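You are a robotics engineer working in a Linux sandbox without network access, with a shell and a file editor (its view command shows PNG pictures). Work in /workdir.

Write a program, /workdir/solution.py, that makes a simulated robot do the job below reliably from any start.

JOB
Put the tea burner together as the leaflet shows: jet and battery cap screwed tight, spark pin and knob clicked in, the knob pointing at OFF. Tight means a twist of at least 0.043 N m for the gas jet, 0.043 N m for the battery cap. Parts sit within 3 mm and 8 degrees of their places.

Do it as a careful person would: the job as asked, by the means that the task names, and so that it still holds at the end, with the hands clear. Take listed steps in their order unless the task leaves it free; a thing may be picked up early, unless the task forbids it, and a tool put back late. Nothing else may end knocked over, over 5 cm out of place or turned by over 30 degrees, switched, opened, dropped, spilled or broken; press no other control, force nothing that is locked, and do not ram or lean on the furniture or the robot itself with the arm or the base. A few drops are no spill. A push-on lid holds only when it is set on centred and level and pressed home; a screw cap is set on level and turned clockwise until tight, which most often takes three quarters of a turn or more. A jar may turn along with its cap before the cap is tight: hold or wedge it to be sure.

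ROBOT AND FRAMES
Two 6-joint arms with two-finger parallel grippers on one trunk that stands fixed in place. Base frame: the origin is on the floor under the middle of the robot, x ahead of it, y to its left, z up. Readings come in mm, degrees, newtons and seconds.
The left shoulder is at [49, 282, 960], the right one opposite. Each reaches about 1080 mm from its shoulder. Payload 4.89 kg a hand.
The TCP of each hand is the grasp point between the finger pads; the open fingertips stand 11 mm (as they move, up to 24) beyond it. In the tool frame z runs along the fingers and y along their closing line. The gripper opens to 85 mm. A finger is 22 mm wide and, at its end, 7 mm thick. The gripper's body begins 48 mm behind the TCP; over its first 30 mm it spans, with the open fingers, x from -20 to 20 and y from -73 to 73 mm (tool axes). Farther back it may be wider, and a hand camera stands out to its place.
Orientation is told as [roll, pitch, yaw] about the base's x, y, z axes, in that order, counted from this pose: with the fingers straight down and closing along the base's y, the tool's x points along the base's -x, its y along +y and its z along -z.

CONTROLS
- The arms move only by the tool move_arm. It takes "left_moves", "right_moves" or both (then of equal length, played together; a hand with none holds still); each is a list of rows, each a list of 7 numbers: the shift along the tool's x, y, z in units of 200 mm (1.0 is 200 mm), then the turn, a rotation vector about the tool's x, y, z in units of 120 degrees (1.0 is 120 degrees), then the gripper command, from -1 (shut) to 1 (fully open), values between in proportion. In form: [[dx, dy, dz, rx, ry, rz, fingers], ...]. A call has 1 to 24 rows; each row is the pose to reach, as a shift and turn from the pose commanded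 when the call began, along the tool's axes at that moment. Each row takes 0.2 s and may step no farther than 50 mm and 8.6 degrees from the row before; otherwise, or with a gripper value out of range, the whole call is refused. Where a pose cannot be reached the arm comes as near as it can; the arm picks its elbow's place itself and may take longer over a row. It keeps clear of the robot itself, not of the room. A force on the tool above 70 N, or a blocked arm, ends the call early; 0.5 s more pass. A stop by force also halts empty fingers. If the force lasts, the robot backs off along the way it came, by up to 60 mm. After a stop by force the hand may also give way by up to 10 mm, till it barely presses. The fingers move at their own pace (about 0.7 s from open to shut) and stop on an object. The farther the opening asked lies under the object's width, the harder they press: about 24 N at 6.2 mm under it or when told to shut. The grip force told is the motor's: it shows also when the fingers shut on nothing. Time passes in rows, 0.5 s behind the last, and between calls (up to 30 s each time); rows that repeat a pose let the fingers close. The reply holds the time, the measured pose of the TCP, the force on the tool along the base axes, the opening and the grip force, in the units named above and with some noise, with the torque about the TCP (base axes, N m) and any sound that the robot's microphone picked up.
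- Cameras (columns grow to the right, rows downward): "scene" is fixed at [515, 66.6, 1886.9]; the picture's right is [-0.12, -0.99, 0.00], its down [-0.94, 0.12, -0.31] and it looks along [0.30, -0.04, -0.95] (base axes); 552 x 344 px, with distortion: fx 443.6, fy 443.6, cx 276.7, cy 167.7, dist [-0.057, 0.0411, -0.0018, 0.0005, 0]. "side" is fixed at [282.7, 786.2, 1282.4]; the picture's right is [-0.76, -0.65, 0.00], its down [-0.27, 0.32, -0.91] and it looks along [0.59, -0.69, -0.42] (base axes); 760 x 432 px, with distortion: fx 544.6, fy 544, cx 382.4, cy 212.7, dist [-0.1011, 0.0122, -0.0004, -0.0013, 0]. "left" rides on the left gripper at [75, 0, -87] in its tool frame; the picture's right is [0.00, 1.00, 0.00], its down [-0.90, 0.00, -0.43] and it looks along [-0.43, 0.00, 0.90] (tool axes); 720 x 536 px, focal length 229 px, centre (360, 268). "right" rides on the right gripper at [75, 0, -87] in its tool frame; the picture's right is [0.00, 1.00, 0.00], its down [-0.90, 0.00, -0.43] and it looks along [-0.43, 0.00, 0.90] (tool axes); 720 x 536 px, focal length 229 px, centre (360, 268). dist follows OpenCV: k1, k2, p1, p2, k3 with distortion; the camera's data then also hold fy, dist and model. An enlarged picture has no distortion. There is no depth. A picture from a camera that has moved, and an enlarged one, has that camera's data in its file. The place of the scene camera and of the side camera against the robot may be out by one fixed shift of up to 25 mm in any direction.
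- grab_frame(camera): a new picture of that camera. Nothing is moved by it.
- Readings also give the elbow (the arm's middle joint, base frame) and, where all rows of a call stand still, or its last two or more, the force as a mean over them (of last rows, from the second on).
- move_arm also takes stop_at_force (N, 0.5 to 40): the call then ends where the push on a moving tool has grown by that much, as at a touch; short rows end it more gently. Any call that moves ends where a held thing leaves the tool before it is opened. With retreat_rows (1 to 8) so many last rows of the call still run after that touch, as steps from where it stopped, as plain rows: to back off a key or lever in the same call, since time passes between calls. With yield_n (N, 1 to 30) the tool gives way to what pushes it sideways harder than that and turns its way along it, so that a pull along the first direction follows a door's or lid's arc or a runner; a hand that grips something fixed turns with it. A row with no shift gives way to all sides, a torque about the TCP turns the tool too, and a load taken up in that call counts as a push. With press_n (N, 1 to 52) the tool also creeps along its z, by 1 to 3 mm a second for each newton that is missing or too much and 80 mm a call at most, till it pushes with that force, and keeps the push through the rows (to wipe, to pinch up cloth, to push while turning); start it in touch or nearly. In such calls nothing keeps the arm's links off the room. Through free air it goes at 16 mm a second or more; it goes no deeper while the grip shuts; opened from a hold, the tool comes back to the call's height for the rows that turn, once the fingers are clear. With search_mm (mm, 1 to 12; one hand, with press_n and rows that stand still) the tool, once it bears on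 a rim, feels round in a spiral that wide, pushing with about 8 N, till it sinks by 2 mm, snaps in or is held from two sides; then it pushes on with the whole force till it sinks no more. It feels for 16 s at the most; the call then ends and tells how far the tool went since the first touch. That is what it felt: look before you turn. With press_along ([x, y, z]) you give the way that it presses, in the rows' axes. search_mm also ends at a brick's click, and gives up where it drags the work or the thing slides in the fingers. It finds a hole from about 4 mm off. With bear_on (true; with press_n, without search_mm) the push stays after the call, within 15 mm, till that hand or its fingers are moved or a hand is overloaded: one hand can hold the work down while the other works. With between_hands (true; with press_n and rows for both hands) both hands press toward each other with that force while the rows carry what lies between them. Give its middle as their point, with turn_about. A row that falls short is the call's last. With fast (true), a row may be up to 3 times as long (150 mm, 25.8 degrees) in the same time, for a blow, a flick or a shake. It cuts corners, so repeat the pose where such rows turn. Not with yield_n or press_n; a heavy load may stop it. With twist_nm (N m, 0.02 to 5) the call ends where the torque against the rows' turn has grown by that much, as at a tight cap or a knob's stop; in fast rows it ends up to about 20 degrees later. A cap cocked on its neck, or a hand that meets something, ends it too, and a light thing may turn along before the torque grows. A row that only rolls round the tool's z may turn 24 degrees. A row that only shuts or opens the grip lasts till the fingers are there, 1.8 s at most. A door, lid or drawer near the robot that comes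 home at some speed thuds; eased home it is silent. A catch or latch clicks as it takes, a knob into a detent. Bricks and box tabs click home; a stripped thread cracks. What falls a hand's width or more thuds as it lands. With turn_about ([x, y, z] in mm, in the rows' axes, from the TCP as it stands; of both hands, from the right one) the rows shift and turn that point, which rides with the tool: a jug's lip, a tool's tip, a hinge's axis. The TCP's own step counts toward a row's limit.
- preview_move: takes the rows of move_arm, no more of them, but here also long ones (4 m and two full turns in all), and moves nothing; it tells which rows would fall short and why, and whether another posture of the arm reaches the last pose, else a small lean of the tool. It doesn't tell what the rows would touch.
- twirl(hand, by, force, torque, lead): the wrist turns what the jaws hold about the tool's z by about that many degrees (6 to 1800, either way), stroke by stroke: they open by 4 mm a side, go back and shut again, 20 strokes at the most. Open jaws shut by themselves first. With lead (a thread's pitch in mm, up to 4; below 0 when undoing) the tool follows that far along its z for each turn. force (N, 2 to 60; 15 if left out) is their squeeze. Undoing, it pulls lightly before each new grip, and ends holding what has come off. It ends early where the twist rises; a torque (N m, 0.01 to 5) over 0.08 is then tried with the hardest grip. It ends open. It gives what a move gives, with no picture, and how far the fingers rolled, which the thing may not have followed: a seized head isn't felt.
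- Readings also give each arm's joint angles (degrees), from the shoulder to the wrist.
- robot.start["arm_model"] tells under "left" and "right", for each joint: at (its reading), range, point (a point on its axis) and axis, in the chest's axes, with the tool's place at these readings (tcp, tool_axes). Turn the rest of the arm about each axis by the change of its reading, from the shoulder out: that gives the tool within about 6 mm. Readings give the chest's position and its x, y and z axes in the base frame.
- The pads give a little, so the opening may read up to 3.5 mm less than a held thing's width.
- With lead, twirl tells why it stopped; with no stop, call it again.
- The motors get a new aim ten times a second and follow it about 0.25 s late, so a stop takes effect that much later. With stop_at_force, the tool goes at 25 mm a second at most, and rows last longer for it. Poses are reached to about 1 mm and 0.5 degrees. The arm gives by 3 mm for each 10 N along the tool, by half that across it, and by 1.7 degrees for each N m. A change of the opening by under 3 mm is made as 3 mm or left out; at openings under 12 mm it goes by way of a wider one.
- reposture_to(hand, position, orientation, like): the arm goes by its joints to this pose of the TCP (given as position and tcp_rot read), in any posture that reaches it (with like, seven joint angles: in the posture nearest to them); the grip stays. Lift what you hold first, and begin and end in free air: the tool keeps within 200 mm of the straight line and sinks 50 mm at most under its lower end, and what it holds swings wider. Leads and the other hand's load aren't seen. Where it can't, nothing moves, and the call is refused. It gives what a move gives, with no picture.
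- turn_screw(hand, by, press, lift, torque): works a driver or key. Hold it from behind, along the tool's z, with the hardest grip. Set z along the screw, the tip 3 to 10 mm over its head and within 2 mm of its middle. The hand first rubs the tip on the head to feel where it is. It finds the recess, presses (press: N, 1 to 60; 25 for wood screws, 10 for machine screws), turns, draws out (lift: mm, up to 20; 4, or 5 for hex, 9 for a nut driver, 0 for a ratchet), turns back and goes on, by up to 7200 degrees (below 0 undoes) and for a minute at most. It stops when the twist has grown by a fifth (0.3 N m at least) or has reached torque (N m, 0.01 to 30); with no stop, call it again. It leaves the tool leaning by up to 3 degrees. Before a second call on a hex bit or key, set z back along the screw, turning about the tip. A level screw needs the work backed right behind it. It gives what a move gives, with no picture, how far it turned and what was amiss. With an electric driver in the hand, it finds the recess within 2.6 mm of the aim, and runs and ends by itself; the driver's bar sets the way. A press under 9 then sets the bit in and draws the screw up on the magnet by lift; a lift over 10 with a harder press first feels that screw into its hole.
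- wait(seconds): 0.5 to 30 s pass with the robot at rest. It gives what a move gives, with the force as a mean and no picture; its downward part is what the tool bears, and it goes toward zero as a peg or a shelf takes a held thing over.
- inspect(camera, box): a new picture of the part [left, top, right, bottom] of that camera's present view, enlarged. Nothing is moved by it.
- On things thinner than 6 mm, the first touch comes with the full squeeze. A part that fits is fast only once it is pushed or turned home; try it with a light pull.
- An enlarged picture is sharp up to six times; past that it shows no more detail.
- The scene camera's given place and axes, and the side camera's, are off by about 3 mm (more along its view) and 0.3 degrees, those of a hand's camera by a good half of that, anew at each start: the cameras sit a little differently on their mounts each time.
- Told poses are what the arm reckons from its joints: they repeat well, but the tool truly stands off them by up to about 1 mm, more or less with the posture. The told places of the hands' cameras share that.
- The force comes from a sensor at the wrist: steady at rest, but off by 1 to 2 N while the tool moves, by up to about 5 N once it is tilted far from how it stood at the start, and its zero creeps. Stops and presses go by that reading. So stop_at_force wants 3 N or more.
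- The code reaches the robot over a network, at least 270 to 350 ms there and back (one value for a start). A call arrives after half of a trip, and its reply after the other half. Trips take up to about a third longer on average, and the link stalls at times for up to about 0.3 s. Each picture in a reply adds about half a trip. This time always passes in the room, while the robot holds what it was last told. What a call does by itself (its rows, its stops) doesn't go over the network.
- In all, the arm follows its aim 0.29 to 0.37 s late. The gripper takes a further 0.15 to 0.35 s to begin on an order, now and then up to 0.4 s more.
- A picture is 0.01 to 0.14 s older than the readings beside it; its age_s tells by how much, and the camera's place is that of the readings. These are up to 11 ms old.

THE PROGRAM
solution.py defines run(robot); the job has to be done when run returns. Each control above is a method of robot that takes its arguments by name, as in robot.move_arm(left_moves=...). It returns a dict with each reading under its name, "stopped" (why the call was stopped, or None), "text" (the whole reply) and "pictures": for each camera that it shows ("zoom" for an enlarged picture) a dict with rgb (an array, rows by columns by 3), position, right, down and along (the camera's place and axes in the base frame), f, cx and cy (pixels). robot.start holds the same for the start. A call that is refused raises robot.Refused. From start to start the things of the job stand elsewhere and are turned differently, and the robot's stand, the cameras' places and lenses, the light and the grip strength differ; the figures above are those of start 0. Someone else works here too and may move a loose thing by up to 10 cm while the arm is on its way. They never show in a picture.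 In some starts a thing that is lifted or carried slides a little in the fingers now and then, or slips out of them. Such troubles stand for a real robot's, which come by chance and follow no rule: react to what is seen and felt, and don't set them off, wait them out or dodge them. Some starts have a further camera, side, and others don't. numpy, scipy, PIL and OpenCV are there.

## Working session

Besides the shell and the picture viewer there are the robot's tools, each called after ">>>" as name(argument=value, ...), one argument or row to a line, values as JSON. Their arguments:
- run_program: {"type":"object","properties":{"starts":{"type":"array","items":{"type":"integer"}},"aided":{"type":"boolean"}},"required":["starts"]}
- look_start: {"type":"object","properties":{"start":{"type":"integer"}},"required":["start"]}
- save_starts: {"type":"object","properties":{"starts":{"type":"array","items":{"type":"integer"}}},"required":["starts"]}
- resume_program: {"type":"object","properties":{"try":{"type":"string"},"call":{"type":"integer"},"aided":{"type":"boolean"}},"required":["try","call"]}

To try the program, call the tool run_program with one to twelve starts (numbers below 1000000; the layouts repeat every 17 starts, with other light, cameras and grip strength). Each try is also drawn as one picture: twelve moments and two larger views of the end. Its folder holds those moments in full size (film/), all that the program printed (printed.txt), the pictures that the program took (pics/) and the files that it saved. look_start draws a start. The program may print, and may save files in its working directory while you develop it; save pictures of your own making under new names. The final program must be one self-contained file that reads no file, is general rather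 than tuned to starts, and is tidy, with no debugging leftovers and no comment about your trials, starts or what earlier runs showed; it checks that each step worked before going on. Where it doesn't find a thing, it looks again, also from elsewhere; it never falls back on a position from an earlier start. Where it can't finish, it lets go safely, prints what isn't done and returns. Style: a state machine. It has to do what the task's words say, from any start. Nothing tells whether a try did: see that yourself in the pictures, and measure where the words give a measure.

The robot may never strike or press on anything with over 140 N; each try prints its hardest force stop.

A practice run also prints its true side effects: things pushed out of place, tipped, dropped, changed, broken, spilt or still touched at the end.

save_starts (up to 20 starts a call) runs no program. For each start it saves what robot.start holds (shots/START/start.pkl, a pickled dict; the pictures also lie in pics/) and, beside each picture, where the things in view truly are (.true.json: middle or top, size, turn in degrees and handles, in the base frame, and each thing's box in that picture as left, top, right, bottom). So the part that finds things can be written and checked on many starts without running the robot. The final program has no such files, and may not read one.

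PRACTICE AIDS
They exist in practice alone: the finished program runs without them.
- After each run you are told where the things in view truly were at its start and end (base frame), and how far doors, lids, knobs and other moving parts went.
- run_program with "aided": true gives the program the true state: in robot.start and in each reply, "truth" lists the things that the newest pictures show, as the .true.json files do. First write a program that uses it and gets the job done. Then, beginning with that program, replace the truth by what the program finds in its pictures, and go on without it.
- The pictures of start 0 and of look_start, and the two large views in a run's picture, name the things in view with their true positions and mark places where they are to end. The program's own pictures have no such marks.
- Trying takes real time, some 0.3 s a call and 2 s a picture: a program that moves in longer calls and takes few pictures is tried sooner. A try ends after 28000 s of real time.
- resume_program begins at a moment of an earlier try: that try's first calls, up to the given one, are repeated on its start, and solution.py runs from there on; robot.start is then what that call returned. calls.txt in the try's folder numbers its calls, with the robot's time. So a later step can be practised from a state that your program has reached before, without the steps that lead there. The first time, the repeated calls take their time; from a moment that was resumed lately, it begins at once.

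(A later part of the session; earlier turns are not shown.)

>>> run_program(
  starts=[22,39,65,31],
  aided=true,
)

```text
start 22: the program ran to its end; ended at 973 s after 451 calls; force stops 0; side effects: none; picture: runs/030_start22/film.png
truly, at the start (base frame, mm): tea burner body middle [888.0, -100.0, 785.0], turned -90.0 degrees; drip ring middle [978.0, -436.0, 748.0], turned -10.0 degrees; burner cup middle [813.0, -498.0, 756.0], turned 117.0 degrees; flame ring middle [942.0, -288.0, 748.0], turned -65.0 degrees; burner cap middle [832.0, -367.0, 746.0], turned 9.0 degrees; pan support middle [1102.0, 149.0, 772.0], turned -127.0 degrees; tea pan trivet middle [851.0, 278.0, 750.0], turned -9.0 degrees; knob collar middle [721.0, -483.0, 744.0], turned 131.0 degrees; battery middle [693.0, -7.0, 765.0], turned -22.0 degrees; gas jet middle [701.0, -249.0, 746.0], turned 133.0 degrees; spark pin middle [780.0, 66.0, 745.0], turned -101.0 degrees; gas knob middle [945.0, 87.0, 753.0], turned 78.0 degrees; battery cap middle [900.0, 152.0, 752.0], turned 69.0 degrees; parts block middle [751.0, 95.0, 751.0], turned -71.0 degrees
truly, at the end (base frame, mm): tea burner body middle [874.0, -100.0, 785.0], turned -90.0 degrees; drip ring middle [896.0, -100.0, 818.0], turned -90.0 degrees; burner cup middle [897.0, -99.0, 830.0], turned 147.0 degrees; flame ring middle [897.0, -99.0, 848.0], turned -95.0 degrees; burner cap middle [897.0, -100.0, 856.0], turned 24.0 degrees; pan support middle [897.0, -100.0, 842.0], turned -180.0 degrees; tea pan trivet middle [897.0, -100.0, 877.0], turned 0.0 degrees; knob collar middle [764.0, -159.0, 814.0], turned 160.0 degrees; battery middle [763.0, -35.0, 807.0], turned -36.0 degrees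; gas jet middle [897.0, -99.0, 829.0], turned 60.0 degrees; spark pin middle [933.0, -99.0, 830.0], turned -167.0 degrees; gas knob middle [764.0, -160.0, 832.0], turned -90.0 degrees; battery cap middle [764.0, -35.0, 826.0], turned -142.0 degrees
The tea burner is put together.
VERDICT ok setbacks 58 jet: not seen in its  / 107 jet: had to be unscre / 154 jet: not seen in its  / 203 jet: had to be unscre / 265 pin: no grip on is fr

start 39: the program ran to its end; ended at 688 s after 305 calls; force stops 0; side effects: none; picture: runs/030_start39/film.png
truly, at the start (base frame, mm): tea burner body middle [888.0, -100.0, 785.0], turned -90.0 degrees; drip ring middle [978.0, -436.0, 748.0], turned -10.0 degrees; burner cup middle [813.0, -498.0, 756.0], turned 117.0 degrees; flame ring middle [942.0, -288.0, 748.0], turned -65.0 degrees; burner cap middle [832.0, -367.0, 746.0], turned 9.0 degrees; pan support middle [1102.0, 149.0, 772.0], turned -127.0 degrees; tea pan trivet middle [851.0, 278.0, 750.0], turned -9.0 degrees; knob collar middle [721.0, -483.0, 744.0], turned 131.0 degrees; battery middle [693.0, -7.0, 765.0], turned -22.0 degrees; gas jet middle [701.0, -249.0, 746.0], turned 133.0 degrees; spark pin middle [780.0, 66.0, 745.0], turned -101.0 degrees; gas knob middle [945.0, 87.0, 753.0], turned 78.0 degrees; battery cap middle [900.0, 152.0, 752.0], turned 69.0 degrees; parts block middle [751.0, 95.0, 751.0], turned -71.0 degrees
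truly, at the end (base frame, mm): tea burner body middle [887.0, -100.0, 785.0], turned -90.0 degrees; drip ring middle [909.0, -99.0, 818.0], turned -90.0 degrees; burner cup middle [910.0, -100.0, 830.0], turned -86.0 degrees; flame ring middle [911.0, -100.0, 848.0], turned -96.0 degrees; burner cap middle [910.0, -101.0, 856.0], turned 24.0 degrees; pan support middle [911.0, -100.0, 842.0], turned -180.0 degrees; tea pan trivet middle [912.0, -100.0, 877.0], turned 0.0 degrees; knob collar middle [776.0, -160.0, 814.0], turned 160.0 degrees; battery middle [776.0, -35.0, 807.0], turned -37.0 degrees; gas jet middle [910.0, -100.0, 829.0], turned -150.0 degrees; spark pin middle [946.0, -100.0, 831.0], turned -168.0 degrees; gas knob middle [777.0, -160.0, 832.0], turned -90.0 degrees; battery cap middle [777.0, -35.0, 826.0], turned -162.0 degrees
The tea burner is put together.
VERDICT ['trivet [ 3.3  0.  -0.5] yaw 0 tilt 0'] setbacks 74 pin: no grip on is fr / 114 cup: slipped out of t / 185 trivet: slipped out of t / 213 collar: not where had be

start 65: the program ran to its end; ended at 684 s after 283 calls; force stops 0; side effects: none; picture: runs/030_start65/film.png
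truly, at the start (base frame, mm): tea burner body middle [859.0, -174.0, 785.0], turned -89.0 degrees; drip ring middle [1018.0, -501.0, 748.0], turned -138.0 degrees; burner cup middle [816.0, -350.0, 756.0], turned -134.0 degrees; flame ring middle [692.0, -495.0, 748.0], turned -143.0 degrees; burner cap middle [829.0, -445.0, 746.0], turned -94.0 degrees; pan support middle [927.0, 235.0, 772.0], turned -82.0 degrees; tea pan trivet middle [697.0, 191.0, 750.0], turned -93.0 degrees; knob collar middle [794.0, -564.0, 744.0], turned -28.0 degrees; battery middle [681.0, -25.0, 765.0], turned 43.0 degrees; gas jet middle [692.0, -424.0, 746.0], turned 103.0 degrees; spark pin middle [852.0, 57.0, 745.0], turned 158.0 degrees; gas knob middle [984.0, -13.0, 753.0], turned 41.0 degrees; battery cap middle [871.0, -10.0, 752.0], turned -176.0 degrees; parts block middle [799.0, 79.0, 751.0], turned -106.0 degrees
truly, at the end (base frame, mm): tea burner body middle [858.0, -174.0, 785.0], turned -89.0 degrees; drip ring middle [880.0, -175.0, 818.0], turned -88.0 degrees; burner cup middle [881.0, -174.0, 830.0], turned -73.0 degrees; flame ring middle [881.0, -174.0, 848.0], turned -126.0 degrees; burner cap middle [881.0, -173.0, 856.0], turned 165.0 degrees; pan support middle [880.0, -174.0, 842.0], turned -89.0 degrees; tea pan trivet middle [881.0, -174.0, 877.0], turned -179.0 degrees; knob collar middle [749.0, -237.0, 814.0], turned -12.0 degrees; battery middle [746.0, -112.0, 807.0], turned 45.0 degrees; gas jet middle [881.0, -174.0, 829.0], turned -103.0 degrees; gas knob middle [749.0, -237.0, 832.0], turned -89.0 degrees; battery cap middle [746.0, -112.0, 826.0], turned -23.0 degrees
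The tea burner is put together.
VERDICT ok setbacks 58 pin: no grip on is fr / 115 cap: slipped out of t / 132 cap: slipped out of t

start 31: the program ran to its end; ended at 540 s after 265 calls; force stops 0; side effects: none; picture: runs/030_start31/film.png
truly, at the start (base frame, mm): tea burner body middle [859.0, -174.0, 785.0], turned -89.0 degrees; drip ring middle [1018.0, -501.0, 748.0], turned -138.0 degrees; burner cup middle [816.0, -350.0, 756.0], turned -134.0 degrees; flame ring middle [692.0, -495.0, 748.0], turned -143.0 degrees; burner cap middle [829.0, -445.0, 746.0], turned -94.0 degrees; pan support middle [927.0, 235.0, 772.0], turned -82.0 degrees; tea pan trivet middle [697.0, 191.0, 750.0], turned -93.0 degrees; knob collar middle [794.0, -564.0, 744.0], turned -28.0 degrees; battery middle [681.0, -25.0, 765.0], turned 43.0 degrees; gas jet middle [692.0, -424.0, 746.0], turned 103.0 degrees; spark pin middle [852.0, 57.0, 745.0], turned 158.0 degrees; gas knob middle [984.0, -13.0, 753.0], turned 41.0 degrees; battery cap middle [871.0, -10.0, 752.0], turned -176.0 degrees; parts block middle [799.0, 79.0, 751.0], turned -106.0 degrees
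truly, at the end (base frame, mm): tea burner body middle [859.0, -174.0, 785.0], turned -89.0 degrees; drip ring middle [880.0, -174.0, 818.0], turned -88.0 degrees; burner cup middle [881.0, -174.0, 830.0], turned -73.0 degrees; flame ring middle [882.0, -174.0, 848.0], turned -127.0 degrees; burner cap middle [882.0, -175.0, 856.0], turned -78.0 degrees; pan support middle [882.0, -174.0, 842.0], turned -89.0 degrees; tea pan trivet middle [882.0, -174.0, 877.0], turned -179.0 degrees; knob collar middle [749.0, -237.0, 814.0], turned -13.0 degrees; battery middle [746.0, -112.0, 807.0], turned 44.0 degrees; gas jet middle [881.0, -174.0, 829.0], turned -104.0 degrees; gas knob middle [750.0, -237.0, 832.0], turned -89.0 degrees; battery cap middle [747.0, -112.0, 826.0], turned -23.0 degrees
The tea burner is put together.
VERDICT ok setbacks 58 pin: no grip on is fr
```

```bash
cd /workdir/dev; python lg.py 030_start22 0 215 | cut -c1-230 | head -120
```

```text
0 calibrated left [73.6 0.2 -85.5] 0.88
0 calibrated right [77.1 -1.4 -86.4] 0.81
4 SURVEY body [910.0 -100.0] pan support [1100.0 150.0] drip ring [979.0 -435.0] block [750.0 96.0] flame ring [942.0 -288.0] burner cap [832.0 -366.0] knob collar [722.0 -482.0] gas knob [945.0 89.0] battery cap [899.0 154.0] gas
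7 TABLE -0.92 [740.0 -320.0 764.4 y 180.0 t 180.0]
9 PLAN gas jet 8.00 right final w 14.20 30.20 pick [699.2 -248.3 766.6 y 161.3 t 174.0] spare 288 roll 22 place [908.5 -101.5 849.6 y -119.9 t 174.0] spare 30 roll -49
11 SEEN gas jet [701.9 -249.6 739.1 y 72.3 t 0.0] 0.83 moved [0.5 -0.6 0.0] turn [0.0 0.0 61.0]
15 HELD gas jet [909.1 -99.1 840.2 y -29.1 t 0.4] 0.96 moved [-0.2 -0.2 0.5] turn [-0.5 0.4 0.5]
16 WIDE body [909.6 -100.6 739.2 y 0.2 t 0.0] 0.40 moved [-0.0 -1.0 0.1] turn [0.0 0.0 0.1]
16 MATE body [910.2 -100.5 739.0 y 0.1 t 0.0] 0.71 moved [0.5 0.1 -0.1] turn [0.0 0.0 -0.1]
18 LOWERED True height 3.42 off [0.3 0.1]
18 SWEEP -40 120
19 STROKE False angle 120.48 turned 120.48 height 3.24
23 STROKE False angle 120.21 turned 240.21 height 1.33
27 STROKE False angle 119.78 turned 359.78 height 3.23
31 STROKE False angle 120.16 turned 480.16 height -0.57
35 STROKE False angle 120.13 turned 600.13 height 3.35
39 STROKE False angle 120.16 turned 720.16 height -1.37
43 STROKE False angle 120.15 turned 840.15 height 2.24
47 STROKE False angle 119.63 turned 959.63 height -1.06
51 STROKE True angle 119.92 turned 1079.92 height 1.03
55 STROKE True angle 0.48 turned 1080.48 height 0.02
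55 TIGHT gas jet True 1080.48 0.02
58 CHECK gas jet [906.9 -100.7 823.0 y -29.5 t 1.2] 0.90 moved [-3.3 -0.2 0.9] turn [-0.7 1.0 0.9]
58 SETBACK gas jet it was not seen in its place -> search
62 MADE OUT gas jet [906.5 -101.1 827.4 y -30.2 t 0.0] 0.78 moved [-3.7 -0.6 5.3] turn [-0.0 0.0 0.2]
63 WIDE body [906.3 -100.4 739.6 y 0.2 t 0.0] 0.53 moved [-3.9 0.1 0.5] turn [0.0 0.0 0.0]
64 PLAN gas jet 7.70 right final w 14.20 30.20 pick [902.7 -101.1 855.6 y 179.8 t 168.0] spare 62 roll 12 place [906.3 -104.2 850.3 y -89.8 t 168.0] spare 30 roll -81
66 SEEN gas jet [903.9 -101.1 827.4 y -29.9 t 0.0] 0.80 moved [-2.6 -0.0 0.0] turn [0.0 0.0 0.3]
69 SWEEP -70 110
70 STROKE False angle 109.96 turned 109.96 height 5.58
74 STROKE False angle 109.80 turned 229.80 height 4.28
78 STROKE False angle 109.88 turned 349.88 height 5.19
82 STROKE False angle 110.18 turned 470.18 height 4.39
88 STROKE False angle 110.26 turned 650.26 height 4.70
94 STROKE False angle 110.09 turned 830.09 height 5.01
100 STROKE False angle 110.11 turned 1010.11 height 5.51
106 STROKE False angle 110.06 turned 1190.06 height 4.61
107 SETBACK gas jet it had to be unscrewed -> carry
109 HELD gas jet [904.2 -100.4 840.4 y 20.6 t 0.7] 0.99 moved [-0.1 -0.1 0.2] turn [-0.8 -0.3 0.4]
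110 WIDE body [902.7 -101.1 739.4 y 0.3 t 0.0] 0.45 moved [-3.6 -0.7 0.3] turn [0.0 0.0 0.1]
110 MATE body [903.2 -100.7 739.1 y -0.1 t 0.0] 0.87 moved [0.6 0.4 0.0] turn [0.0 0.0 -0.3]
112 LOWERED True height 6.29 off [-0.2 -0.4]
113 > r 3 {press_n: 8 search_mm: 4 } [905.4 -105.0 854.9] [0.5 -13.1 109.6] F [-0.7 0.2 2.7] T [-0.12 -0.07 0.03] w 14.10 27.90 went: [3.1 0.6 -1.3] | stopped in row 3 : it sank and bears again or is held from two sides; the comma
113 SEARCHED height 4.78 off [2.8 0.3]
113 SWEEP -10 180
115 STROKE False angle 179.93 turned 179.93 height 4.04
121 STROKE False angle 180.08 turned 360.08 height 1.47
127 STROKE False angle 179.70 turned 539.70 height 1.27
133 STROKE False angle 180.38 turned 720.38 height 1.57
139 STROKE False angle 180.44 turned 900.44 height 0.46
145 STROKE False angle 180.02 turned 1080.02 height -0.06
150 STROKE True angle 3.37 turned 1083.37 height -0.33
151 STROKE True angle 3.64 turned 1083.64 height -0.33
151 TIGHT gas jet True 1083.64 -0.33
154 CHECK gas jet [900.0 -102.0 822.8 y 18.0 t 1.1] 0.93 moved [-0.9 -0.6 0.7] turn [-1.1 -0.1 1.7]
154 SETBACK gas jet it was not seen in its place -> search
158 MADE OUT gas jet [900.0 -101.5 827.4 y 17.3 t 0.0] 0.83 moved [-0.8 -0.1 5.3] turn [0.0 0.0 0.9]
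159 WIDE body [899.6 -100.8 739.8 y 0.1 t 0.0] 0.52 moved [-3.6 -0.2 0.8] turn [0.0 0.0 0.2]
160 PLAN gas jet 7.10 right final w 14.20 30.20 pick [897.8 -101.0 854.9 y 167.3 t 174.0] spare 41 roll 25 place [899.6 -103.1 849.6 y -89.9 t 174.0] spare 27 roll -79
162 SEEN gas jet [897.9 -101.2 827.4 y 18.1 t 0.0] 0.85 moved [-2.1 0.3 0.0] turn [0.0 0.0 0.8]
165 SWEEP -70 135
166 STROKE False angle 134.90 turned 134.90 height 5.87
172 STROKE False angle 135.05 turned 315.05 height 5.19
178 STROKE False angle 134.94 turned 494.94 height 5.70
184 STROKE False angle 135.14 turned 675.14 height 5.20
190 STROKE False angle 135.05 turned 855.05 height 4.50
196 STROKE False angle 135.02 turned 1035.02 height 5.60
202 STROKE False angle 134.65 turned 1214.65 height 4.92
203 SETBACK gas jet it had to be unscrewed -> aim
204 PLAN gas jet 7.00 right final w 14.20 30.20 pick [895.6 -100.7 855.3 y 168.1 t 174.0] spare 43 roll 24 place [899.6 -103.2 850.0 y -89.9 t 174.0] spare 27 roll -79
206 HELD gas jet [899.7 -101.9 840.3 y 0.8 t 1.0] 0.97 moved [-0.0 -1.5 -0.1] turn [-1.1 -0.3 0.5]
207 WIDE body [896.7 -100.8 739.3 y 0.3 t 0.0] 0.44 moved [-2.9 0.1 0.2] turn [0.0 0.0 0.1]
207 MATE body [897.2 -100.4 739.0 y 0.0 t 0.0] 0.83 moved [0.5 0.4 -0.0] turn [0.0 0.0 -0.2]
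209 LOWERED True height 5.28 off [-0.1 -0.0]
209 SWEEP -30 170
211 STROKE False angle 169.99 turned 169.99 height 4.48
```

```bash
cd /workdir/dev; python lg.py 030_start39 105 215 | cut -c1-230 | head -120; cat dbg.py | grep -n "def verdict" -A25
```

```text
107 CHECK spark pin [948.8 -100.1 810.1 y 0.0 t 0.9] 0.84 moved [2.2 0.1 -0.4] turn [0.5 0.8 0.0]
109 PLAN burner cup 0.20 right final w 58 74 pick [810.6 -496.0 780.1 y 165.0 t 174.0] spare 197 roll -1 place [909.1 -100.6 853.1 y -165.0 t 174.0] spare 34 roll -2
111 SEEN burner cup [813.1 -497.0 739.3 y 0.0 t 0.0] 0.64 moved [1.1 -0.6 0.0] turn [0.0 0.0 0.0]
114 SETBACK burner cup it slipped out of the fingers -> let_go
120 SURVEY body [911.0 -99.0] gas jet [911.0 -100.0] drip ring [911.0 -100.0] spark pin [947.0 -100.0] pan support [1102.0 150.0] block [738.0 132.0] flame ring [942.0 -288.0] burner cap [832.0 -366.0] knob collar [721.0 -482.0] g
120 LEAD burner cup [815.0 -448.7 751.9 y -110.5 t 57.4]
125 MADE OUT burner cup [815.9 -448.4 752.1 y 74.2 t 57.7] 0.71 moved [0.9 0.3 0.2] turn [132.7 -58.3 -91.9]
126 PLAN burner cup 5.30 right final w 58 74 pick [785.0 -435.0 778.4 y 155.8 t 147.3] spare 310 roll 12 place [906.9 -98.1 854.8 y -30.0 t 155.0] spare 73 roll -135
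128 SEEN burner cup [816.4 -448.9 752.1 y 74.0 t 57.7] 0.77 moved [0.5 -0.5 0.0] turn [-0.0 0.0 -0.3]
133 HELD burner cup [913.5 -102.1 835.5 y 150.1 t 2.4] 0.70 moved [2.6 -1.7 -0.3] turn [-1.4 -1.9 0.0]
134 WIDE body [909.5 -99.8 739.7 y 0.1 t 0.0] 0.51 moved [-1.0 0.4 0.4] turn [0.0 0.0 0.1]
134 MATE body [910.1 -99.5 739.3 y 0.3 t 0.0] 0.73 moved [0.6 0.3 0.0] turn [0.0 0.0 0.1]
136 LOWERED True height 0.34 off [0.3 -0.6]
139 CHECK burner cup [910.1 -100.1 811.9 y 150.3 t 0.1] 0.58 moved [0.1 -0.6 -0.4] turn [-0.1 -0.0 0.0]
140 PLAN flame ring 0.40 right final w 58 74 pick [941.2 -289.0 767.3 y -135.0 t 174.0] spare 55 roll -46 place [908.4 -99.9 867.3 y -164.7 t 174.0] spare 33 roll -3
142 SEEN flame ring [942.4 -287.8 739.3 y 0.0 t 0.0] 0.67 moved [0.0 -0.0 0.0] turn [0.0 0.0 0.0]
146 HELD flame ring [910.9 -99.3 858.3 y 15.2 t 0.5] 0.75 moved [0.1 0.1 0.5] turn [0.2 -0.0 -0.0]
147 WIDE body [909.6 -99.3 740.0 y -0.1 t 0.0] 0.57 moved [-0.5 0.2 0.7] turn [0.0 0.0 -0.4]
147 MATE burner cup [910.4 -99.6 812.3 y 149.9 t 0.0] 0.64 moved [0.8 -0.3 0.0] turn [0.0 0.0 0.0]
149 LOWERED True height -0.12 off [0.6 0.2]
152 CHECK flame ring [910.5 -99.4 839.3 y 14.9 t 0.4] 0.81 moved [0.0 0.2 0.0] turn [-0.0 0.4 -0.0]
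153 PLAN burner cap 0.60 right final w 54 70 pick [831.1 -365.6 767.9 y -180.0 t 174.0] spare 179 roll -6 place [909.8 -99.8 877.9 y -165.1 t 174.0] spare 29 roll -2
155 SEEN burner cap [833.1 -366.4 739.3 y 0.0 t 0.0] 0.74 moved [1.4 -0.8 0.0] turn [0.0 0.0 0.0]
159 HELD burner cap [911.2 -99.9 868.4 y 14.5 t 0.2] 0.77 moved [-0.5 -0.1 0.1] turn [-0.3 -0.1 -0.0]
160 WIDE body [909.2 -99.0 739.9 y -0.0 t 0.0] 0.56 moved [-0.4 0.3 0.6] turn [0.0 0.0 0.0]
160 MATE flame ring [910.8 -99.3 839.4 y 15.0 t 0.0] 0.85 moved [0.7 -0.0 0.1] turn [0.0 0.0 -0.0]
162 LOWERED True height -0.02 off [-0.6 -0.7]
165 CHECK burner cap [908.9 -100.3 850.7 y 14.9 t 3.7] 0.70 moved [-1.9 -1.0 1.5] turn [3.7 0.4 0.0]
167 PLAN pan support 12.00 left final w 45.50 61.50 pick [1085.1 208.4 816.4 y -171.6 t 133.0] spare 12 roll -10 place [945.9 -50.5 886.9 y 135.0 t 133.0] spare 65 roll 21
169 SEEN pan support [1103.1 148.6 739.3 y 142.5 t 0.0] 0.43 moved [0.9 -1.4 0.0] turn [0.0 0.0 89.0]
173 HELD pan support [909.0 -97.3 825.1 y -89.4 t 0.9] 0.47 moved [-0.1 1.7 0.4] turn [0.6 -0.2 0.5]
174 WIDE body [910.3 -100.5 739.6 y 0.2 t 0.0] 0.68 moved [1.1 -1.6 0.3] turn [0.0 0.0 0.2]
174 MATE body [910.3 -100.6 739.6 y 0.2 t 0.0] 0.76 moved [-0.0 -0.1 0.3] turn [0.0 0.0 0.0]
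176 LOWERED True height 0.40 off [0.7 0.3]
179 CHECK pan support [910.8 -100.2 809.4 y -89.2 t 0.3] 0.56 moved [0.5 0.5 -0.4] turn [-0.0 0.3 0.5]
180 PLAN trivet 3.80 left final w 4.60 20.60 pick [816.9 284.6 776.2 y 170.7 t 155.0] spare 254 roll 9 place [875.8 -100.7 903.7 y -179.8 t 155.0] spare 26 roll -25
182 SEEN trivet [851.6 277.1 739.3 y 80.8 t 0.0] 0.55 moved [0.7 -2.0 0.0] turn [0.0 0.0 0.1]
185 SETBACK trivet it slipped out of the fingers -> let_go
191 SURVEY body [909.0 -100.0] gas jet [910.0 -101.0] drip ring [910.0 -101.0] spark pin [946.0 -100.0] burner cup [911.0 -101.0] flame ring [912.0 -101.0] burner cap [912.0 -101.0] pan support [910.0 -101.0] trivet [848.0 279.0] 
191 LEAD trivet [848.3 277.8 743.7 y 81.3 t 5.2]
196 MADE OUT trivet [847.7 277.5 739.3 y -8.4 t 0.0] 0.52 moved [-0.6 -0.2 -4.4] turn [5.4 2.1 -89.6]
197 PLAN trivet 3.80 left final w 4.60 20.60 pick [813.6 282.5 776.2 y 171.6 t 155.0] spare 257 roll 8 place [875.8 -100.7 903.7 y -179.8 t 155.0] spare 26 roll -25
199 SEEN trivet [848.3 277.0 739.3 y 81.6 t 0.0] 0.57 moved [0.6 -0.5 0.0] turn [0.0 0.0 90.0]
203 HELD trivet [910.1 -100.8 886.3 y -179.6 t 0.5] 0.60 moved [-0.6 0.2 0.6] turn [0.2 0.2 0.3]
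204 WIDE body [911.5 -100.0 740.0 y 0.1 t 0.0] 0.57 moved [1.3 0.6 0.7] turn [0.0 0.0 -0.1]
204 MATE pan support [911.3 -100.0 810.1 y -89.7 t 0.0] 0.59 moved [-0.2 0.1 0.3] turn [0.0 0.0 0.1]
206 LOWERED True height 0.35 off [0.0 0.2]
209 CHECK trivet [910.6 -99.6 867.5 y 179.9 t 0.3] 0.70 moved [-0.7 0.4 0.7] turn [0.1 0.3 -0.2]
211 PLAN knob collar 0.00 right final w 48 64 pick [720.3 -483.1 762.5 y 165.0 t 180.0] spare 265 roll -2 place [778.7 -160.4 832.5 y -164.9 t 180.0] spare 154 roll -5
213 SEEN knob collar [720.3 -483.4 739.3 y 0.0 t 0.0] 0.01 moved [-0.0 -0.3 0.0] turn [0.0 0.0 0.0]
213 SETBACK knob collar it was not where it had been -> survey
52:    def verdict(s,job):
53-        if 'truth' not in job.readings.robot.start: return
54-        s.truth={}; job.readings.call('grab_frame',camera='scene'); T=s.truth; b=T['tea burner body']
55-        B=shift(*b['centre'][:2],740)@turn(z=b['yaw']+90)@shift(21.7); bad=[]
56-        for n,p in PARTS.items():
57-            t=T.get({'trivet':'tea pan trivet'}.get(n,n))
58-            if t is None: bad.append(n+'?'); continue
59-            e=moved(inv(B@p.seat),[*t['centre'][:2],t['foot_top_z'][0]]); y=wrap(t['yaw']-b['yaw'],360/len(p.symmetry)) if len(p.symmetry)<5 else 0
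60-            if norm(e[:2])>2.6 or abs(e[2])>1.3 or t['tilt']>3 or abs(y)>3: bad.append('%s %s yaw %d tilt %d'%(n,e.round(1),y,t['tilt']) if n in job.done else '-')
61-        print('VERDICT',bad or 'ok','setbacks',' / '.join(s.sb))
62-    def entered(s,job,state):
63-        s.say('== '+state.__name__)
64-        d={k:v for k,v in job.__dict__.items() if k not in('readings','hands','move')}
65-        m=job.move; d['ground']=job.ground and job.ground.__dict__
66-        ck=dict(job=d,state=state.__name__,n=s.n,t=s.t,latest={k:v for k,v in job.readings.latest.items() if k not in('pictures','truth')},
67-            hands=[dict({k:v for k,v in h.__dict__.items() if k not in('readings','lens')},lens=(h.lens.width,h.lens.height,h.lens.focal)) for h in job.hands],
68-            move=m and dict(m.__dict__,hand=job.hands.index(m.hand),grip=m.grip.__dict__,part=m.part.name))
69-        try:
70-            if s.n!=getattr(s,'saved',-1): open('ck_%03d.pkl'%s.n,'wb').write(__import__('zlib').compress(pickle.dumps(ck)))
71-        except Exception as e: s.say('CKFAIL',e)
72-        s.saved=s.n
73-    def restore(s,robot,ck):
74-        job=Job.__new__(Job); job.__dict__.update(ck['job']); s.n,s.t=ck['n'],ck['t']
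75-        if job.ground: g=Ground.__new__(Ground); g.__dict__.update(job.ground); job.ground=g
76-        job.readings=Readings(robot); job.readings.latest={**ck['latest'],**robot.start}; job.hands=[]
77-        for d in ck['hands']:
```

```bash
cd /workdir/dev; python lg.py 030_start22 17 58 -v | cut -c1-200 | head -70
```

```text
17 > r 1  [908.4 -102.9 858.3] [-0.1 -6.2 59.4] F [-0.2 -0.2 -0.2] T [0.02 -0.01 0.01] w 14.10 27.50
18 > r 12 {stop_at_force: 5} [909.3 -102.6 851.9] [0.1 -6.6 59.9] F [-0.1 0.3 0.4] T [-0.06 0.05 0.02] w 14.10 27.80 stopped in row 6 : touchs line as far along as the tool got
18 LOWERED True height 3.42 off [0.3 0.1]
18 SWEEP -40 120
19 > r 16 {twist_nm: 0.1} [909.3 -99.5 851.7] [0.0 -7.0 -60.9] F [-0.5 -5.1 2.3] T [0.02 0.03 0.01] w 14.10 27.20
19 STROKE False angle 120.48 turned 120.48 height 3.24
20 > r 1  [909.3 -99.5 851.7] [-0.1 -7.1 -61.0] F [-0.2 -0.4 -0.1] T [0.05 -0.04 0.01] w 30.40 0.10
21 > r 9 {fast: True} [908.7 -101.5 850.1] [0.0 -7.0 59.6] F [0.1 0.2 0.5] T [-0.04 0.01 0.0] w 30.40 0.10
22 > r 1  [909.7 -102.0 850.0] [-0.2 -7.1 59.6] F [2.4 -0.5 0.7] T [-0.09 -0.08 -0.02] w 14.10 27.40
23 > r 16 {twist_nm: 0.1} [909.5 -100.4 849.8] [-0.2 -6.9 -60.6] F [3.3 -6.2 0.0] T [-0.03 -0.14 0.01] w 14.10 28.10
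23 STROKE False angle 120.21 turned 240.21 height 1.33
24 > r 1  [909.6 -100.5 849.9] [-0.2 -6.9 -60.6] F [0.2 -0.4 -0.1] T [0.06 0.01 0.0] w 30.40 0.10
25 > r 9 {fast: True} [907.0 -100.0 851.8] [0.5 -6.9 59.5] F [0.2 0.0 0.2] T [0.0 0.03 -0.01] w 30.40 0.10
26 > r 1  [908.9 -101.7 851.8] [0.2 -6.9 59.4] F [6.0 -1.7 1.1] T [-0.1 -0.15 -0.03] w 14.10 27.80
27 > r 16 {twist_nm: 0.1} [908.7 -100.1 851.7] [0.0 -6.9 -60.2] F [3.1 -6.0 3.1] T [-0.12 -0.15 0.0] w 14.10 27.70
27 STROKE False angle 119.78 turned 359.78 height 3.23
28 > r 1  [908.7 -100.2 851.8] [0.0 -6.9 -60.2] F [-0.5 -0.3 -0.3] T [0.04 -0.09 0.0] w 30.40 0.00
29 > r 9 {fast: True} [906.9 -98.7 848.1] [0.3 -6.8 59.8] F [-0.3 0.3 0.4] T [-0.03 -0.03 0.0] w 30.40 0.00
30 > r 1  [909.2 -100.2 848.2] [-0.1 -6.9 59.7] F [7.1 -1.7 0.5] T [-0.1 -0.09 0.01] w 14.10 27.50
31 > r 17 {twist_nm: 0.1} [908.0 -100.7 847.9] [-0.6 -6.9 -60.5] F [-0.9 -8.4 -1.5] T [-0.16 -0.01 0.0] w 14.10 27.80
31 STROKE False angle 120.16 turned 480.16 height -0.57
32 > r 1  [908.0 -100.8 847.9] [-0.6 -6.8 -60.5] F [0.0 0.0 0.3] T [0.0 -0.01 0.0] w 30.40 0.10
33 > r 9 {fast: True} [907.8 -98.5 851.7] [0.1 -6.7 59.7] F [0.1 0.4 0.7] T [-0.06 0.02 0.0] w 30.40 0.00
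34 > r 1  [908.5 -98.9 851.9] [0.3 -7.2 59.6] F [2.9 -0.3 0.6] T [-0.09 -0.01 0.01] w 14.10 27.80
35 > r 16 {twist_nm: 0.1} [908.4 -101.8 851.8] [-0.4 -7.3 -60.5] F [-0.6 -7.4 3.3] T [-0.13 0.09 0.0] w 14.10 27.90
35 STROKE False angle 120.13 turned 600.13 height 3.35
36 > r 1  [908.4 -101.9 851.9] [-0.4 -7.3 -60.6] F [0.4 -0.2 0.1] T [0.04 0.05 -0.02] w 30.40 0.10
37 > r 9 {fast: True} [908.6 -98.8 847.0] [0.1 -7.0 59.6] F [0.0 0.2 0.8] T [-0.04 -0.01 0.0] w 30.40 0.00
38 > r 1  [908.5 -98.7 847.0] [0.1 -7.0 59.6] F [-0.8 0.6 0.7] T [-0.07 0.01 0.02] w 14.10 27.80
39 > r 16 {twist_nm: 0.1} [908.7 -102.4 847.1] [-0.6 -6.8 -60.5] F [-5.0 -8.0 -2.1] T [0.0 -0.02 0.04] w 14.10 28.10
39 STROKE False angle 120.16 turned 720.16 height -1.37
40 > r 1  [908.7 -102.4 847.1] [-0.5 -6.8 -60.6] F [-0.4 -0.1 0.0] T [0.02 -0.06 0.01] w 30.40 0.00
41 > r 9 {fast: True} [909.1 -99.4 851.0] [-0.4 -7.2 59.5] F [-0.4 0.1 0.6] T [-0.01 -0.05 0.0] w 30.40 0.10
42 > r 1  [908.6 -99.0 850.9] [-0.3 -7.1 59.5] F [-3.2 0.1 0.8] T [-0.01 0.09 0.01] w 14.10 27.90
43 > r 16 {twist_nm: 0.1} [908.9 -102.4 850.7] [-0.5 -7.0 -60.5] F [-2.8 -8.4 1.7] T [-0.17 0.21 0.03] w 14.10 28.00
43 STROKE False angle 120.15 turned 840.15 height 2.24
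44 > r 1  [908.9 -102.6 850.8] [-0.4 -7.1 -60.6] F [0.5 0.0 0.0] T [-0.01 0.07 0.0] w 30.40 0.10
45 > r 9 {fast: True} [909.5 -98.3 847.4] [0.3 -7.1 59.7] F [0.4 0.3 0.6] T [-0.05 0.07 0.0] w 30.40 0.10
46 > r 1  [909.2 -98.1 847.4] [0.4 -7.1 59.6] F [-1.3 0.7 0.5] T [0.0 0.06 0.0] w 14.10 27.50
47 > r 16 {twist_nm: 0.1} [909.3 -103.0 847.4] [-0.4 -7.1 -60.0] F [-2.8 -10.2 -1.3] T [-0.11 -0.02 0.04] w 14.10 28.00
47 STROKE False angle 119.63 turned 959.63 height -1.06
48 > r 1  [909.3 -103.2 847.4] [-0.3 -7.1 -60.0] F [0.2 -0.4 -0.1] T [0.06 0.02 -0.01] w 30.40 0.10
49 > r 9 {fast: True} [909.1 -97.8 849.6] [-0.1 -7.0 59.9] F [-0.1 -0.1 0.5] T [0.01 -0.02 0.02] w 30.40 0.00
50 > r 1  [909.1 -97.7 849.6] [-0.1 -7.0 59.9] F [0.4 -0.1 0.4] T [0.01 0.05 0.03] w 14.10 27.30
51 > r 17 {twist_nm: 0.1} [908.8 -104.1 849.5] [-0.3 -6.9 -60.3] F [-0.2 0.3 0.3] T [-0.01 0.01 0.06] w 14.10 27.30 stopped in row 17 : twist
51 STROKE True angle 119.92 turned 1079.92 height 1.03
52 > r 1  [908.8 -104.1 849.5] [-0.3 -6.9 -60.2] F [0.1 0.0 0.0] T [0.01 0.01 0.0] w 30.40 0.00
53 > r 9 {fast: True} [909.1 -102.0 848.5] [-0.3 -6.6 59.6] F [-0.2 0.1 0.4] T [-0.01 -0.02 0.02] w 30.40 0.00
54 > r 1  [907.3 -100.9 848.5] [0.0 -6.5 59.6] F [-5.2 1.7 0.8] T [0.0 0.12 0.03] w 14.10 27.70
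55 > r 10 {twist_nm: 0.1} [907.2 -101.0 848.5] [0.0 -6.7 59.1] F [0.1 0.9 0.9] T [-0.08 0.06 -0.02] w 14.10 27.80 stopped in row 2 : twist
55 STROKE True angle 0.48 turned 1080.48 height 0.02
55 TIGHT gas jet True 1080.48 0.02
56 > r 1  [907.2 -101.0 848.5] [0.0 -6.7 59.1] F [0.2 0.1 0.8] T [-0.02 0.03 0.02] w 30.40 0.00
57 > r 2  [907.1 -100.8 894.0] [0.0 -6.7 59.1] F [0.7 0.3 0.0] T [-0.05 0.1 0.0] w 30.40 0.00
58 CHECK gas jet [906.9 -100.7 823.0 y -29.5 t 1.2] 0.90 moved [-3.3 -0.2 0.9] turn [-0.7 1.0 0.9]
58 SETBACK gas jet it was not seen in its place -> search
```

```bash
cd /workdir/dev; python lg.py 030_start39 0 60 -v | cut -c1-200 | grep -v "^[0-9]* ==" | sed -n 18,75p
```

```text
4 spark pin [0.58 0.15 0.12 0.0]
4 trivet [0.3]
4 burner cup [0.23 0.01]
4 gas jet [0.26]
4 SURVEY body [910.0 -100.0] pan support [1102.0 150.0] drip ring [978.0 -436.0] block [750.0 96.0] flame ring [942.0 -288.0] burner cap [831.0 -366.0] knob collar [721.0 -482.0] gas knob [945.0 88.0]
5 > l 9 {fast: True} [418.7 599.4 999.2] [-0.2 0.0 30.1] F [-0.3 -0.9 0.0] T [0.12 -0.05 0.03] w 85.30 0.00
6 > r 7 {fast: True} [739.0 -319.4 804.8] [0.2 0.1 0.1] F [0.6 -0.2 0.5] T [0.03 0.07 0.01] w 0.00 20.00
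7 > r 24 {stop_at_force: 4} [740.8 -319.7 763.7] [-0.2 -0.1 0.1] F [0.8 -0.1 1.1] T [0.01 0.08 0.0] w 0.00 20.20 stopped in row 15 : touchs line as far along as the tool got
7 TABLE -0.72 [740.0 -320.0 764.4 y 180.0 t 180.0]
8 > r 1  [740.6 -320.2 803.7] [-0.2 -0.1 0.1] F [0.5 0.1 -0.1] T [-0.01 0.07 -0.01] w 0.00 19.50
9 preview every row is in reach
9 PLAN gas jet 7.90 right final w 14.20 30.20 pick [700.8 -247.4 766.8 y 172.3 t 174.0] spare 289 roll 11 place [908.4 -101.6 849.8 y -120.1 t 174.0] spare 30 roll -48
10 > r 3 {fast: True} [700.7 -246.9 810.7] [0.2 -6.1 -7.9] F [-0.1 -0.3 0.5] T [0.05 0.0 0.01] w 29.90 0.10
11 SEEN gas jet [701.9 -248.3 739.3 y 72.8 t 0.0] 0.79 moved [-1.1 -0.6 0.0] turn [0.0 0.0 50.5]
12 > r 2 {stop_at_force: 8} [699.8 -248.2 766.7] [-0.2 -5.9 -17.0] F [-0.3 -0.5 -0.1] T [0.07 -0.04 0.01] w 29.90 0.10
13 > r 1  [700.0 -248.2 766.6] [-0.2 -5.9 -17.0] F [-0.3 -0.3 0.0] T [0.05 -0.03 0.01] w 13.90 25.30
14 > r 16  [908.7 -101.4 866.8] [0.2 -6.1 59.8] F [0.4 0.3 0.2] T [-0.05 0.05 0.01] w 13.90 24.80
15 HELD gas jet [909.3 -99.9 840.0 y -30.1 t 1.1] 0.90 moved [-0.2 -0.2 0.6] turn [-0.8 0.8 0.1]
16 WIDE body [908.8 -99.5 739.8 y 0.1 t 0.0] 0.48 moved [-0.8 0.2 0.5] turn [0.0 0.0 0.2]
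16 MATE body [909.6 -99.4 739.1 y -0.0 t 0.0] 0.64 moved [0.9 0.0 -0.1] turn [0.0 0.0 -0.1]
17 > r 1  [908.7 -101.7 859.7] [-0.4 -7.0 59.8] F [0.1 -0.1 0.3] T [0.01 0.0 0.02] w 13.90 25.30
18 > r 12 {stop_at_force: 5} [908.7 -100.8 852.6] [-0.4 -6.9 59.8] F [0.2 -0.2 1.0] T [-0.03 -0.01 0.01] w 13.90 24.60 stopped in row 6 : touchs line as far along as the tool got
18 LOWERED True height 3.59 off [0.2 0.3]
18 SWEEP -45 120
19 > r 16 {twist_nm: 0.1} [908.9 -97.9 852.3] [0.0 -7.3 -60.1] F [2.7 -2.9 1.8] T [0.13 0.03 0.02] w 13.90 25.20
19 STROKE False angle 119.97 turned 119.97 height 3.31
20 > r 1  [908.3 -97.7 851.5] [-0.1 -6.9 -59.8] F [0.8 -0.8 -0.3] T [0.13 0.1 -0.02] w 30.40 0.10
21 > r 9 {fast: True} [908.6 -101.0 851.7] [-0.3 -6.9 59.7] F [-0.3 -0.1 -0.1] T [0.02 -0.04 0.0] w 30.40 0.00
22 > r 1  [908.7 -101.0 851.7] [-0.3 -6.9 59.7] F [0.0 -0.1 0.1] T [-0.01 -0.07 0.0] w 13.90 24.40
23 > r 17 {twist_nm: 0.1} [908.9 -97.7 851.3] [-0.3 -6.9 -59.9] F [0.6 -1.0 -0.3] T [0.17 0.01 0.0] w 13.90 25.00
23 STROKE False angle 119.81 turned 239.81 height 2.29
24 > r 1  [908.9 -97.7 851.3] [-0.3 -6.9 -59.8] F [0.4 -0.9 0.0] T [0.13 0.03 -0.01] w 30.40 0.00
25 > r 9 {fast: True} [908.4 -101.0 850.8] [-0.5 -7.0 59.9] F [-0.5 0.3 0.2] T [-0.05 -0.06 -0.02] w 30.40 0.00
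26 > r 1  [908.5 -101.1 851.0] [-0.5 -7.0 59.8] F [0.6 -0.1 0.3] T [-0.06 -0.03 -0.01] w 13.90 24.50
27 > r 17 {twist_nm: 0.1} [908.9 -97.6 850.8] [-0.5 -6.9 -59.7] F [1.7 -0.4 0.6] T [0.14 0.08 0.0] w 13.90 24.40
27 STROKE False angle 119.63 turned 359.63 height 1.79
28 > r 1  [908.9 -97.6 850.8] [-0.5 -6.9 -59.7] F [0.7 -0.8 0.3] T [0.12 0.09 -0.01] w 30.40 0.20
29 > r 9 {fast: True} [908.2 -101.4 850.4] [-0.7 -7.0 60.1] F [0.0 0.4 0.5] T [-0.07 0.01 -0.01] w 30.40 0.10
30 > r 1  [908.3 -101.4 850.5] [-0.7 -7.0 60.0] F [0.5 0.1 0.4] T [-0.03 -0.01 0.01] w 13.90 24.90
31 > r 17 {twist_nm: 0.1} [908.9 -97.3 850.5] [-0.3 -7.1 -59.9] F [1.0 -0.7 -0.4] T [0.14 0.03 0.02] w 13.90 24.90
31 STROKE False angle 119.81 turned 479.81 height 1.50
32 > r 1  [908.8 -97.3 850.5] [-0.3 -7.1 -59.8] F [0.3 -0.8 -0.4] T [0.12 0.04 0.01] w 30.40 0.10
33 > r 9 {fast: True} [908.1 -101.0 851.1] [-0.3 -7.4 59.9] F [0.4 -0.1 0.4] T [0.01 0.04 0.01] w 30.40 0.20
34 > r 1  [908.5 -101.3 850.6] [-0.3 -7.3 59.9] F [2.2 -0.8 -0.4] T [-0.08 -0.04 -0.02] w 13.90 25.50
35 > r 17 {twist_nm: 0.1} [908.7 -97.7 850.0] [-0.2 -7.0 -60.2] F [4.0 0.9 0.2] T [0.14 -0.07 0.03] w 13.90 25.10
35 STROKE False angle 120.09 turned 600.09 height 1.00
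36 > r 1  [908.7 -97.6 850.0] [-0.2 -7.0 -60.4] F [0.2 -0.7 0.0] T [0.11 0.02 0.0] w 30.40 0.00
37 > r 9 {fast: True} [908.5 -101.4 851.0] [-0.2 -6.7 60.1] F [-0.2 0.7 0.0] T [-0.09 -0.02 0.0] w 30.40 0.10
38 > r 1  [908.6 -101.4 850.9] [-0.2 -6.7 60.1] F [0.3 0.2 -0.1] T [-0.05 -0.03 -0.01] w 13.90 24.70
39 > r 16 {twist_nm: 0.1} [908.6 -97.2 850.5] [-0.4 -7.3 -60.1] F [2.9 -1.1 3.0] T [0.12 0.15 0.0] w 13.90 25.30
39 STROKE False angle 120.02 turned 720.02 height 1.51
40 > r 1  [907.9 -97.8 849.5] [-0.3 -7.3 -60.1] F [0.4 -0.5 0.3] T [0.11 0.07 -0.01] w 30.40 0.00
41 > r 9 {fast: True} [909.0 -101.0 849.3] [-0.3 -7.1 59.9] F [0.4 0.0 0.1] T [-0.01 0.05 0.01] w 30.40 0.10
42 > r 1  [908.7 -100.8 849.2] [-0.3 -7.1 59.9] F [-1.3 0.8 -0.1] T [-0.01 0.06 0.0] w 13.90 24.60
43 > r 16 {twist_nm: 0.1} [909.3 -97.7 848.8] [-0.5 -6.7 -60.1] F [-0.4 0.0 -2.4] T [0.06 0.02 -0.02] w 13.90 24.90
43 STROKE False angle 120.03 turned 840.03 height -0.21
44 > r 1  [908.7 -97.9 849.6] [-0.3 -6.8 -60.1] F [0.3 -0.7 0.2] T [0.12 0.05 -0.01] w 30.40 0.10
45 > r 9 {fast: True} [908.5 -100.7 849.2] [-0.5 -6.9 59.7] F [-0.1 -0.2 0.0] T [0.04 -0.01 -0.01] w 30.40 0.10
```

```bash
cd /workdir; sed -n 1,52p dev/dbg.py; ls runs/030_start39 | head -30; ls runs/030_start39/pics | tail -5; grep -h "touch" runs/030_start39/log.txt | head -2; tail -3 runs/030_start39/calls.txt | cut -c1-300
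```

```text
import pickle, time, types, os
class Debug:
    lenient=False
    def __init__(s): s.n=0; s.t=0; s.k=0; s.views=[]; s.truth={}; s.quiet=False; s.sb=[]
    def fmt(s,a):
        if isinstance(a,np.ndarray) and a.shape==(4,4): return '[%.1f %.1f %.1f | yaw %.1f tilt %.1f]'%(*a[:3,3],heading(a[:3,0] if tilt_of(a)<80 or tilt_of(a)>100 else a[:3,2]),tilt_of(a))
        if isinstance(a,np.ndarray): return str(np.round(a,1).tolist())
        if isinstance(a,(float,np.floating)): return '%.2f'%a
        return str(a)
    def say(s,*a):
        if a[0]=='SETBACK' and 'anew' not in a[2] and 'otherwise' not in a[2]: s.sb.append('%d %s: %s'%(s.n,a[1].split()[-1],a[2].replace('it was ','').replace('it ','')[:16]))
        line='%3d %5.1f '%(s.n,s.t)+' '.join(map(s.fmt,a))
        if os.environ.get('SAY'): print(line)
        else:
            with open('log.txt','a') as f: f.write(line+'\n')
    def called(s,control,args,reply):
        s.n+=1; s.t=reply.get('time',s.t)
        for t in reply.get('truth') or []: s.truth[t['name']]=t
        if control in('inspect','grab_frame'): return
        if control=='preview_move': return s.say('    preview',reply['text'][:600].replace('\n',' | '))
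        h='left' if 'left_moves' in args or args.get('hand')=='left' else 'right'
        opts={k:(np.round(v,2).tolist() if isinstance(v,list) else v) for k,v in args.items() if 'moves' not in k and k!='hand'}
        extra=[l for l in reply['text'].split('\n') if l and not l.startswith(('left_','right_','chest','time','truth')) and 'joints allow a turn' not in l]
        s.say('    >',h[0],len(args.get(h+'_moves',[])),opts or '',reply[h+'_position'],reply[h+'_tcp_rot'],'F',reply[h+'_wrist_force'],'T',reply[h+'_torque'],'w',reply[h+'_grip_width'],reply[h+'_gripper_force'],' | '.join(extra)[:420])
    def looked(s,hand,view):
        view.tag=s.n
        c=np.eye(4); c[:3,:3]=view.axes.T; c[:3,3]=view.eye
        s.views.append(dict(n=s.n,hand=hand.name,camera=c,tool=hand.pose,opening=hand.opening,fits=[],picture=dict(rgb=cv2.imencode('.png',view.rgb)[1],f=view.focal,cx=view.centre[0]+.5,cy=view.centre[1]+.5),truth=dict(s.truth)))
        view.rec=dict(r=s.views[-1],im=np.clip(view.rgb[::-1,::-1,::-1]*1.25,0,255).astype(np.uint8).copy(),line=0)
    def draw(s,im,view,name,p,col=(0,255,0)):
        v=view if np.ndim(view.screen) else view.toward(p)
        for u in [view.width-1,view.height-1]-view.project(v.visible_edges(SHAPES[name],p)[:,0])[0]:
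            cv2.circle(im,(int(u[0]*16),int(u[1]*16)),10,col,-1,cv2.LINE_AA,4)
    def fitted(s,view,label,name,p,score,before):
        s.say(label.upper(),name,p,score,'moved',(p-before)[:3,3],'turn',turn_of(p@inv(before)))
        c=view.rec; r=c['r']; r['fits'].append((label,name,p,score,before)); pickle.dump(r,open('view_%03d.pkl'%r['n'],'wb'))
        s.draw(c['im'],view,name,p,{'mate':(255,255,0),'wide':(255,255,0),'slid':(0,0,255),'neighbour':(255,255,0)}.get(label,(0,255,0))); c['line']+=1
        cv2.putText(c['im'],'%d %s %s %.2f'%(r['n'],label,name,score),(5,26*c['line']),0,0.8,(0,255,255),2); cv2.imwrite('fit_%03d.jpg'%r['n'],c['im'])
    def surveyed(s,views,survey):
        ims=[]
        for v,r in zip(views,s.views[-len(views):]):
            im=v.rgb[::-1,::-1,::-1].copy(); pickle.dump(r,open('view_%03d.pkl'%r['n'],'wb'))
            for n,p in survey.poses.items():
                if n!='body' or True: s.draw(im,v,n,p)
            ims.append(im)
        cv2.imwrite('survey_%03d.jpg'%s.n,np.hstack(ims))
        s.say('SURVEY',*[x for n,p in survey.poses.items() for x in (n,p[:2,3].round())])
    def planned(s,m):
        d=lambda p:'%s spare %d roll %d'%(s.fmt(p),*m.hand.posture(p)[:2])
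        s.say('PLAN',m.part.name,round(m.cost,1),m.hand.name,'final' if m.final else 'VIA','w',m.grip.width,m.grip.opening,'pick',d(m.source@m.grip.tool),'place',d(m.target@m.grip.tool))
    def screwed(s,*a): pass
    def verdict(s,job):
calls.txt
ck_000.pkl
ck_004.pkl
ck_008.pkl
ck_009.pkl
ck_011.pkl
ck_013.pkl
ck_014.pkl
ck_016.pkl
ck_018.pkl
ck_056.pkl
ck_058.pkl
ck_059.pkl
ck_060.pkl
ck_062.pkl
ck_064.pkl
ck_065.pkl
ck_067.pkl
ck_069.pkl
ck_071.pkl
ck_072.pkl
ck_074.pkl
ck_076.pkl
ck_078.pkl
ck_079.pkl
ck_081.pkl
ck_083.pkl
ck_084.pkl
ck_086.pkl
ck_088.pkl
326_zoom.png
347_zoom.json
347_zoom.png
349_scene.json
349_scene.png
286 633.1     > l 3 {'press_n': 8, 'search_mm': 4, 'press_along': [-0.03, 0.0, 1.0]} [774.7, -33.6, 851.1] [-0.7, 2.7, 134.2] F [1.3, -0.4, 0.2] T [0.02, 0.01, 0.03] w 29.30 24.90 the left tool went since the first touch: [-1.1, 0.5, 0.1] | stopped in row 3 (left hand): it sank and bears again, or is held from two sides; the commanded pose is now the measured one
303 683.7 s inspect
304 687.3 s move_arm
305 687.6 s grab_frame
```

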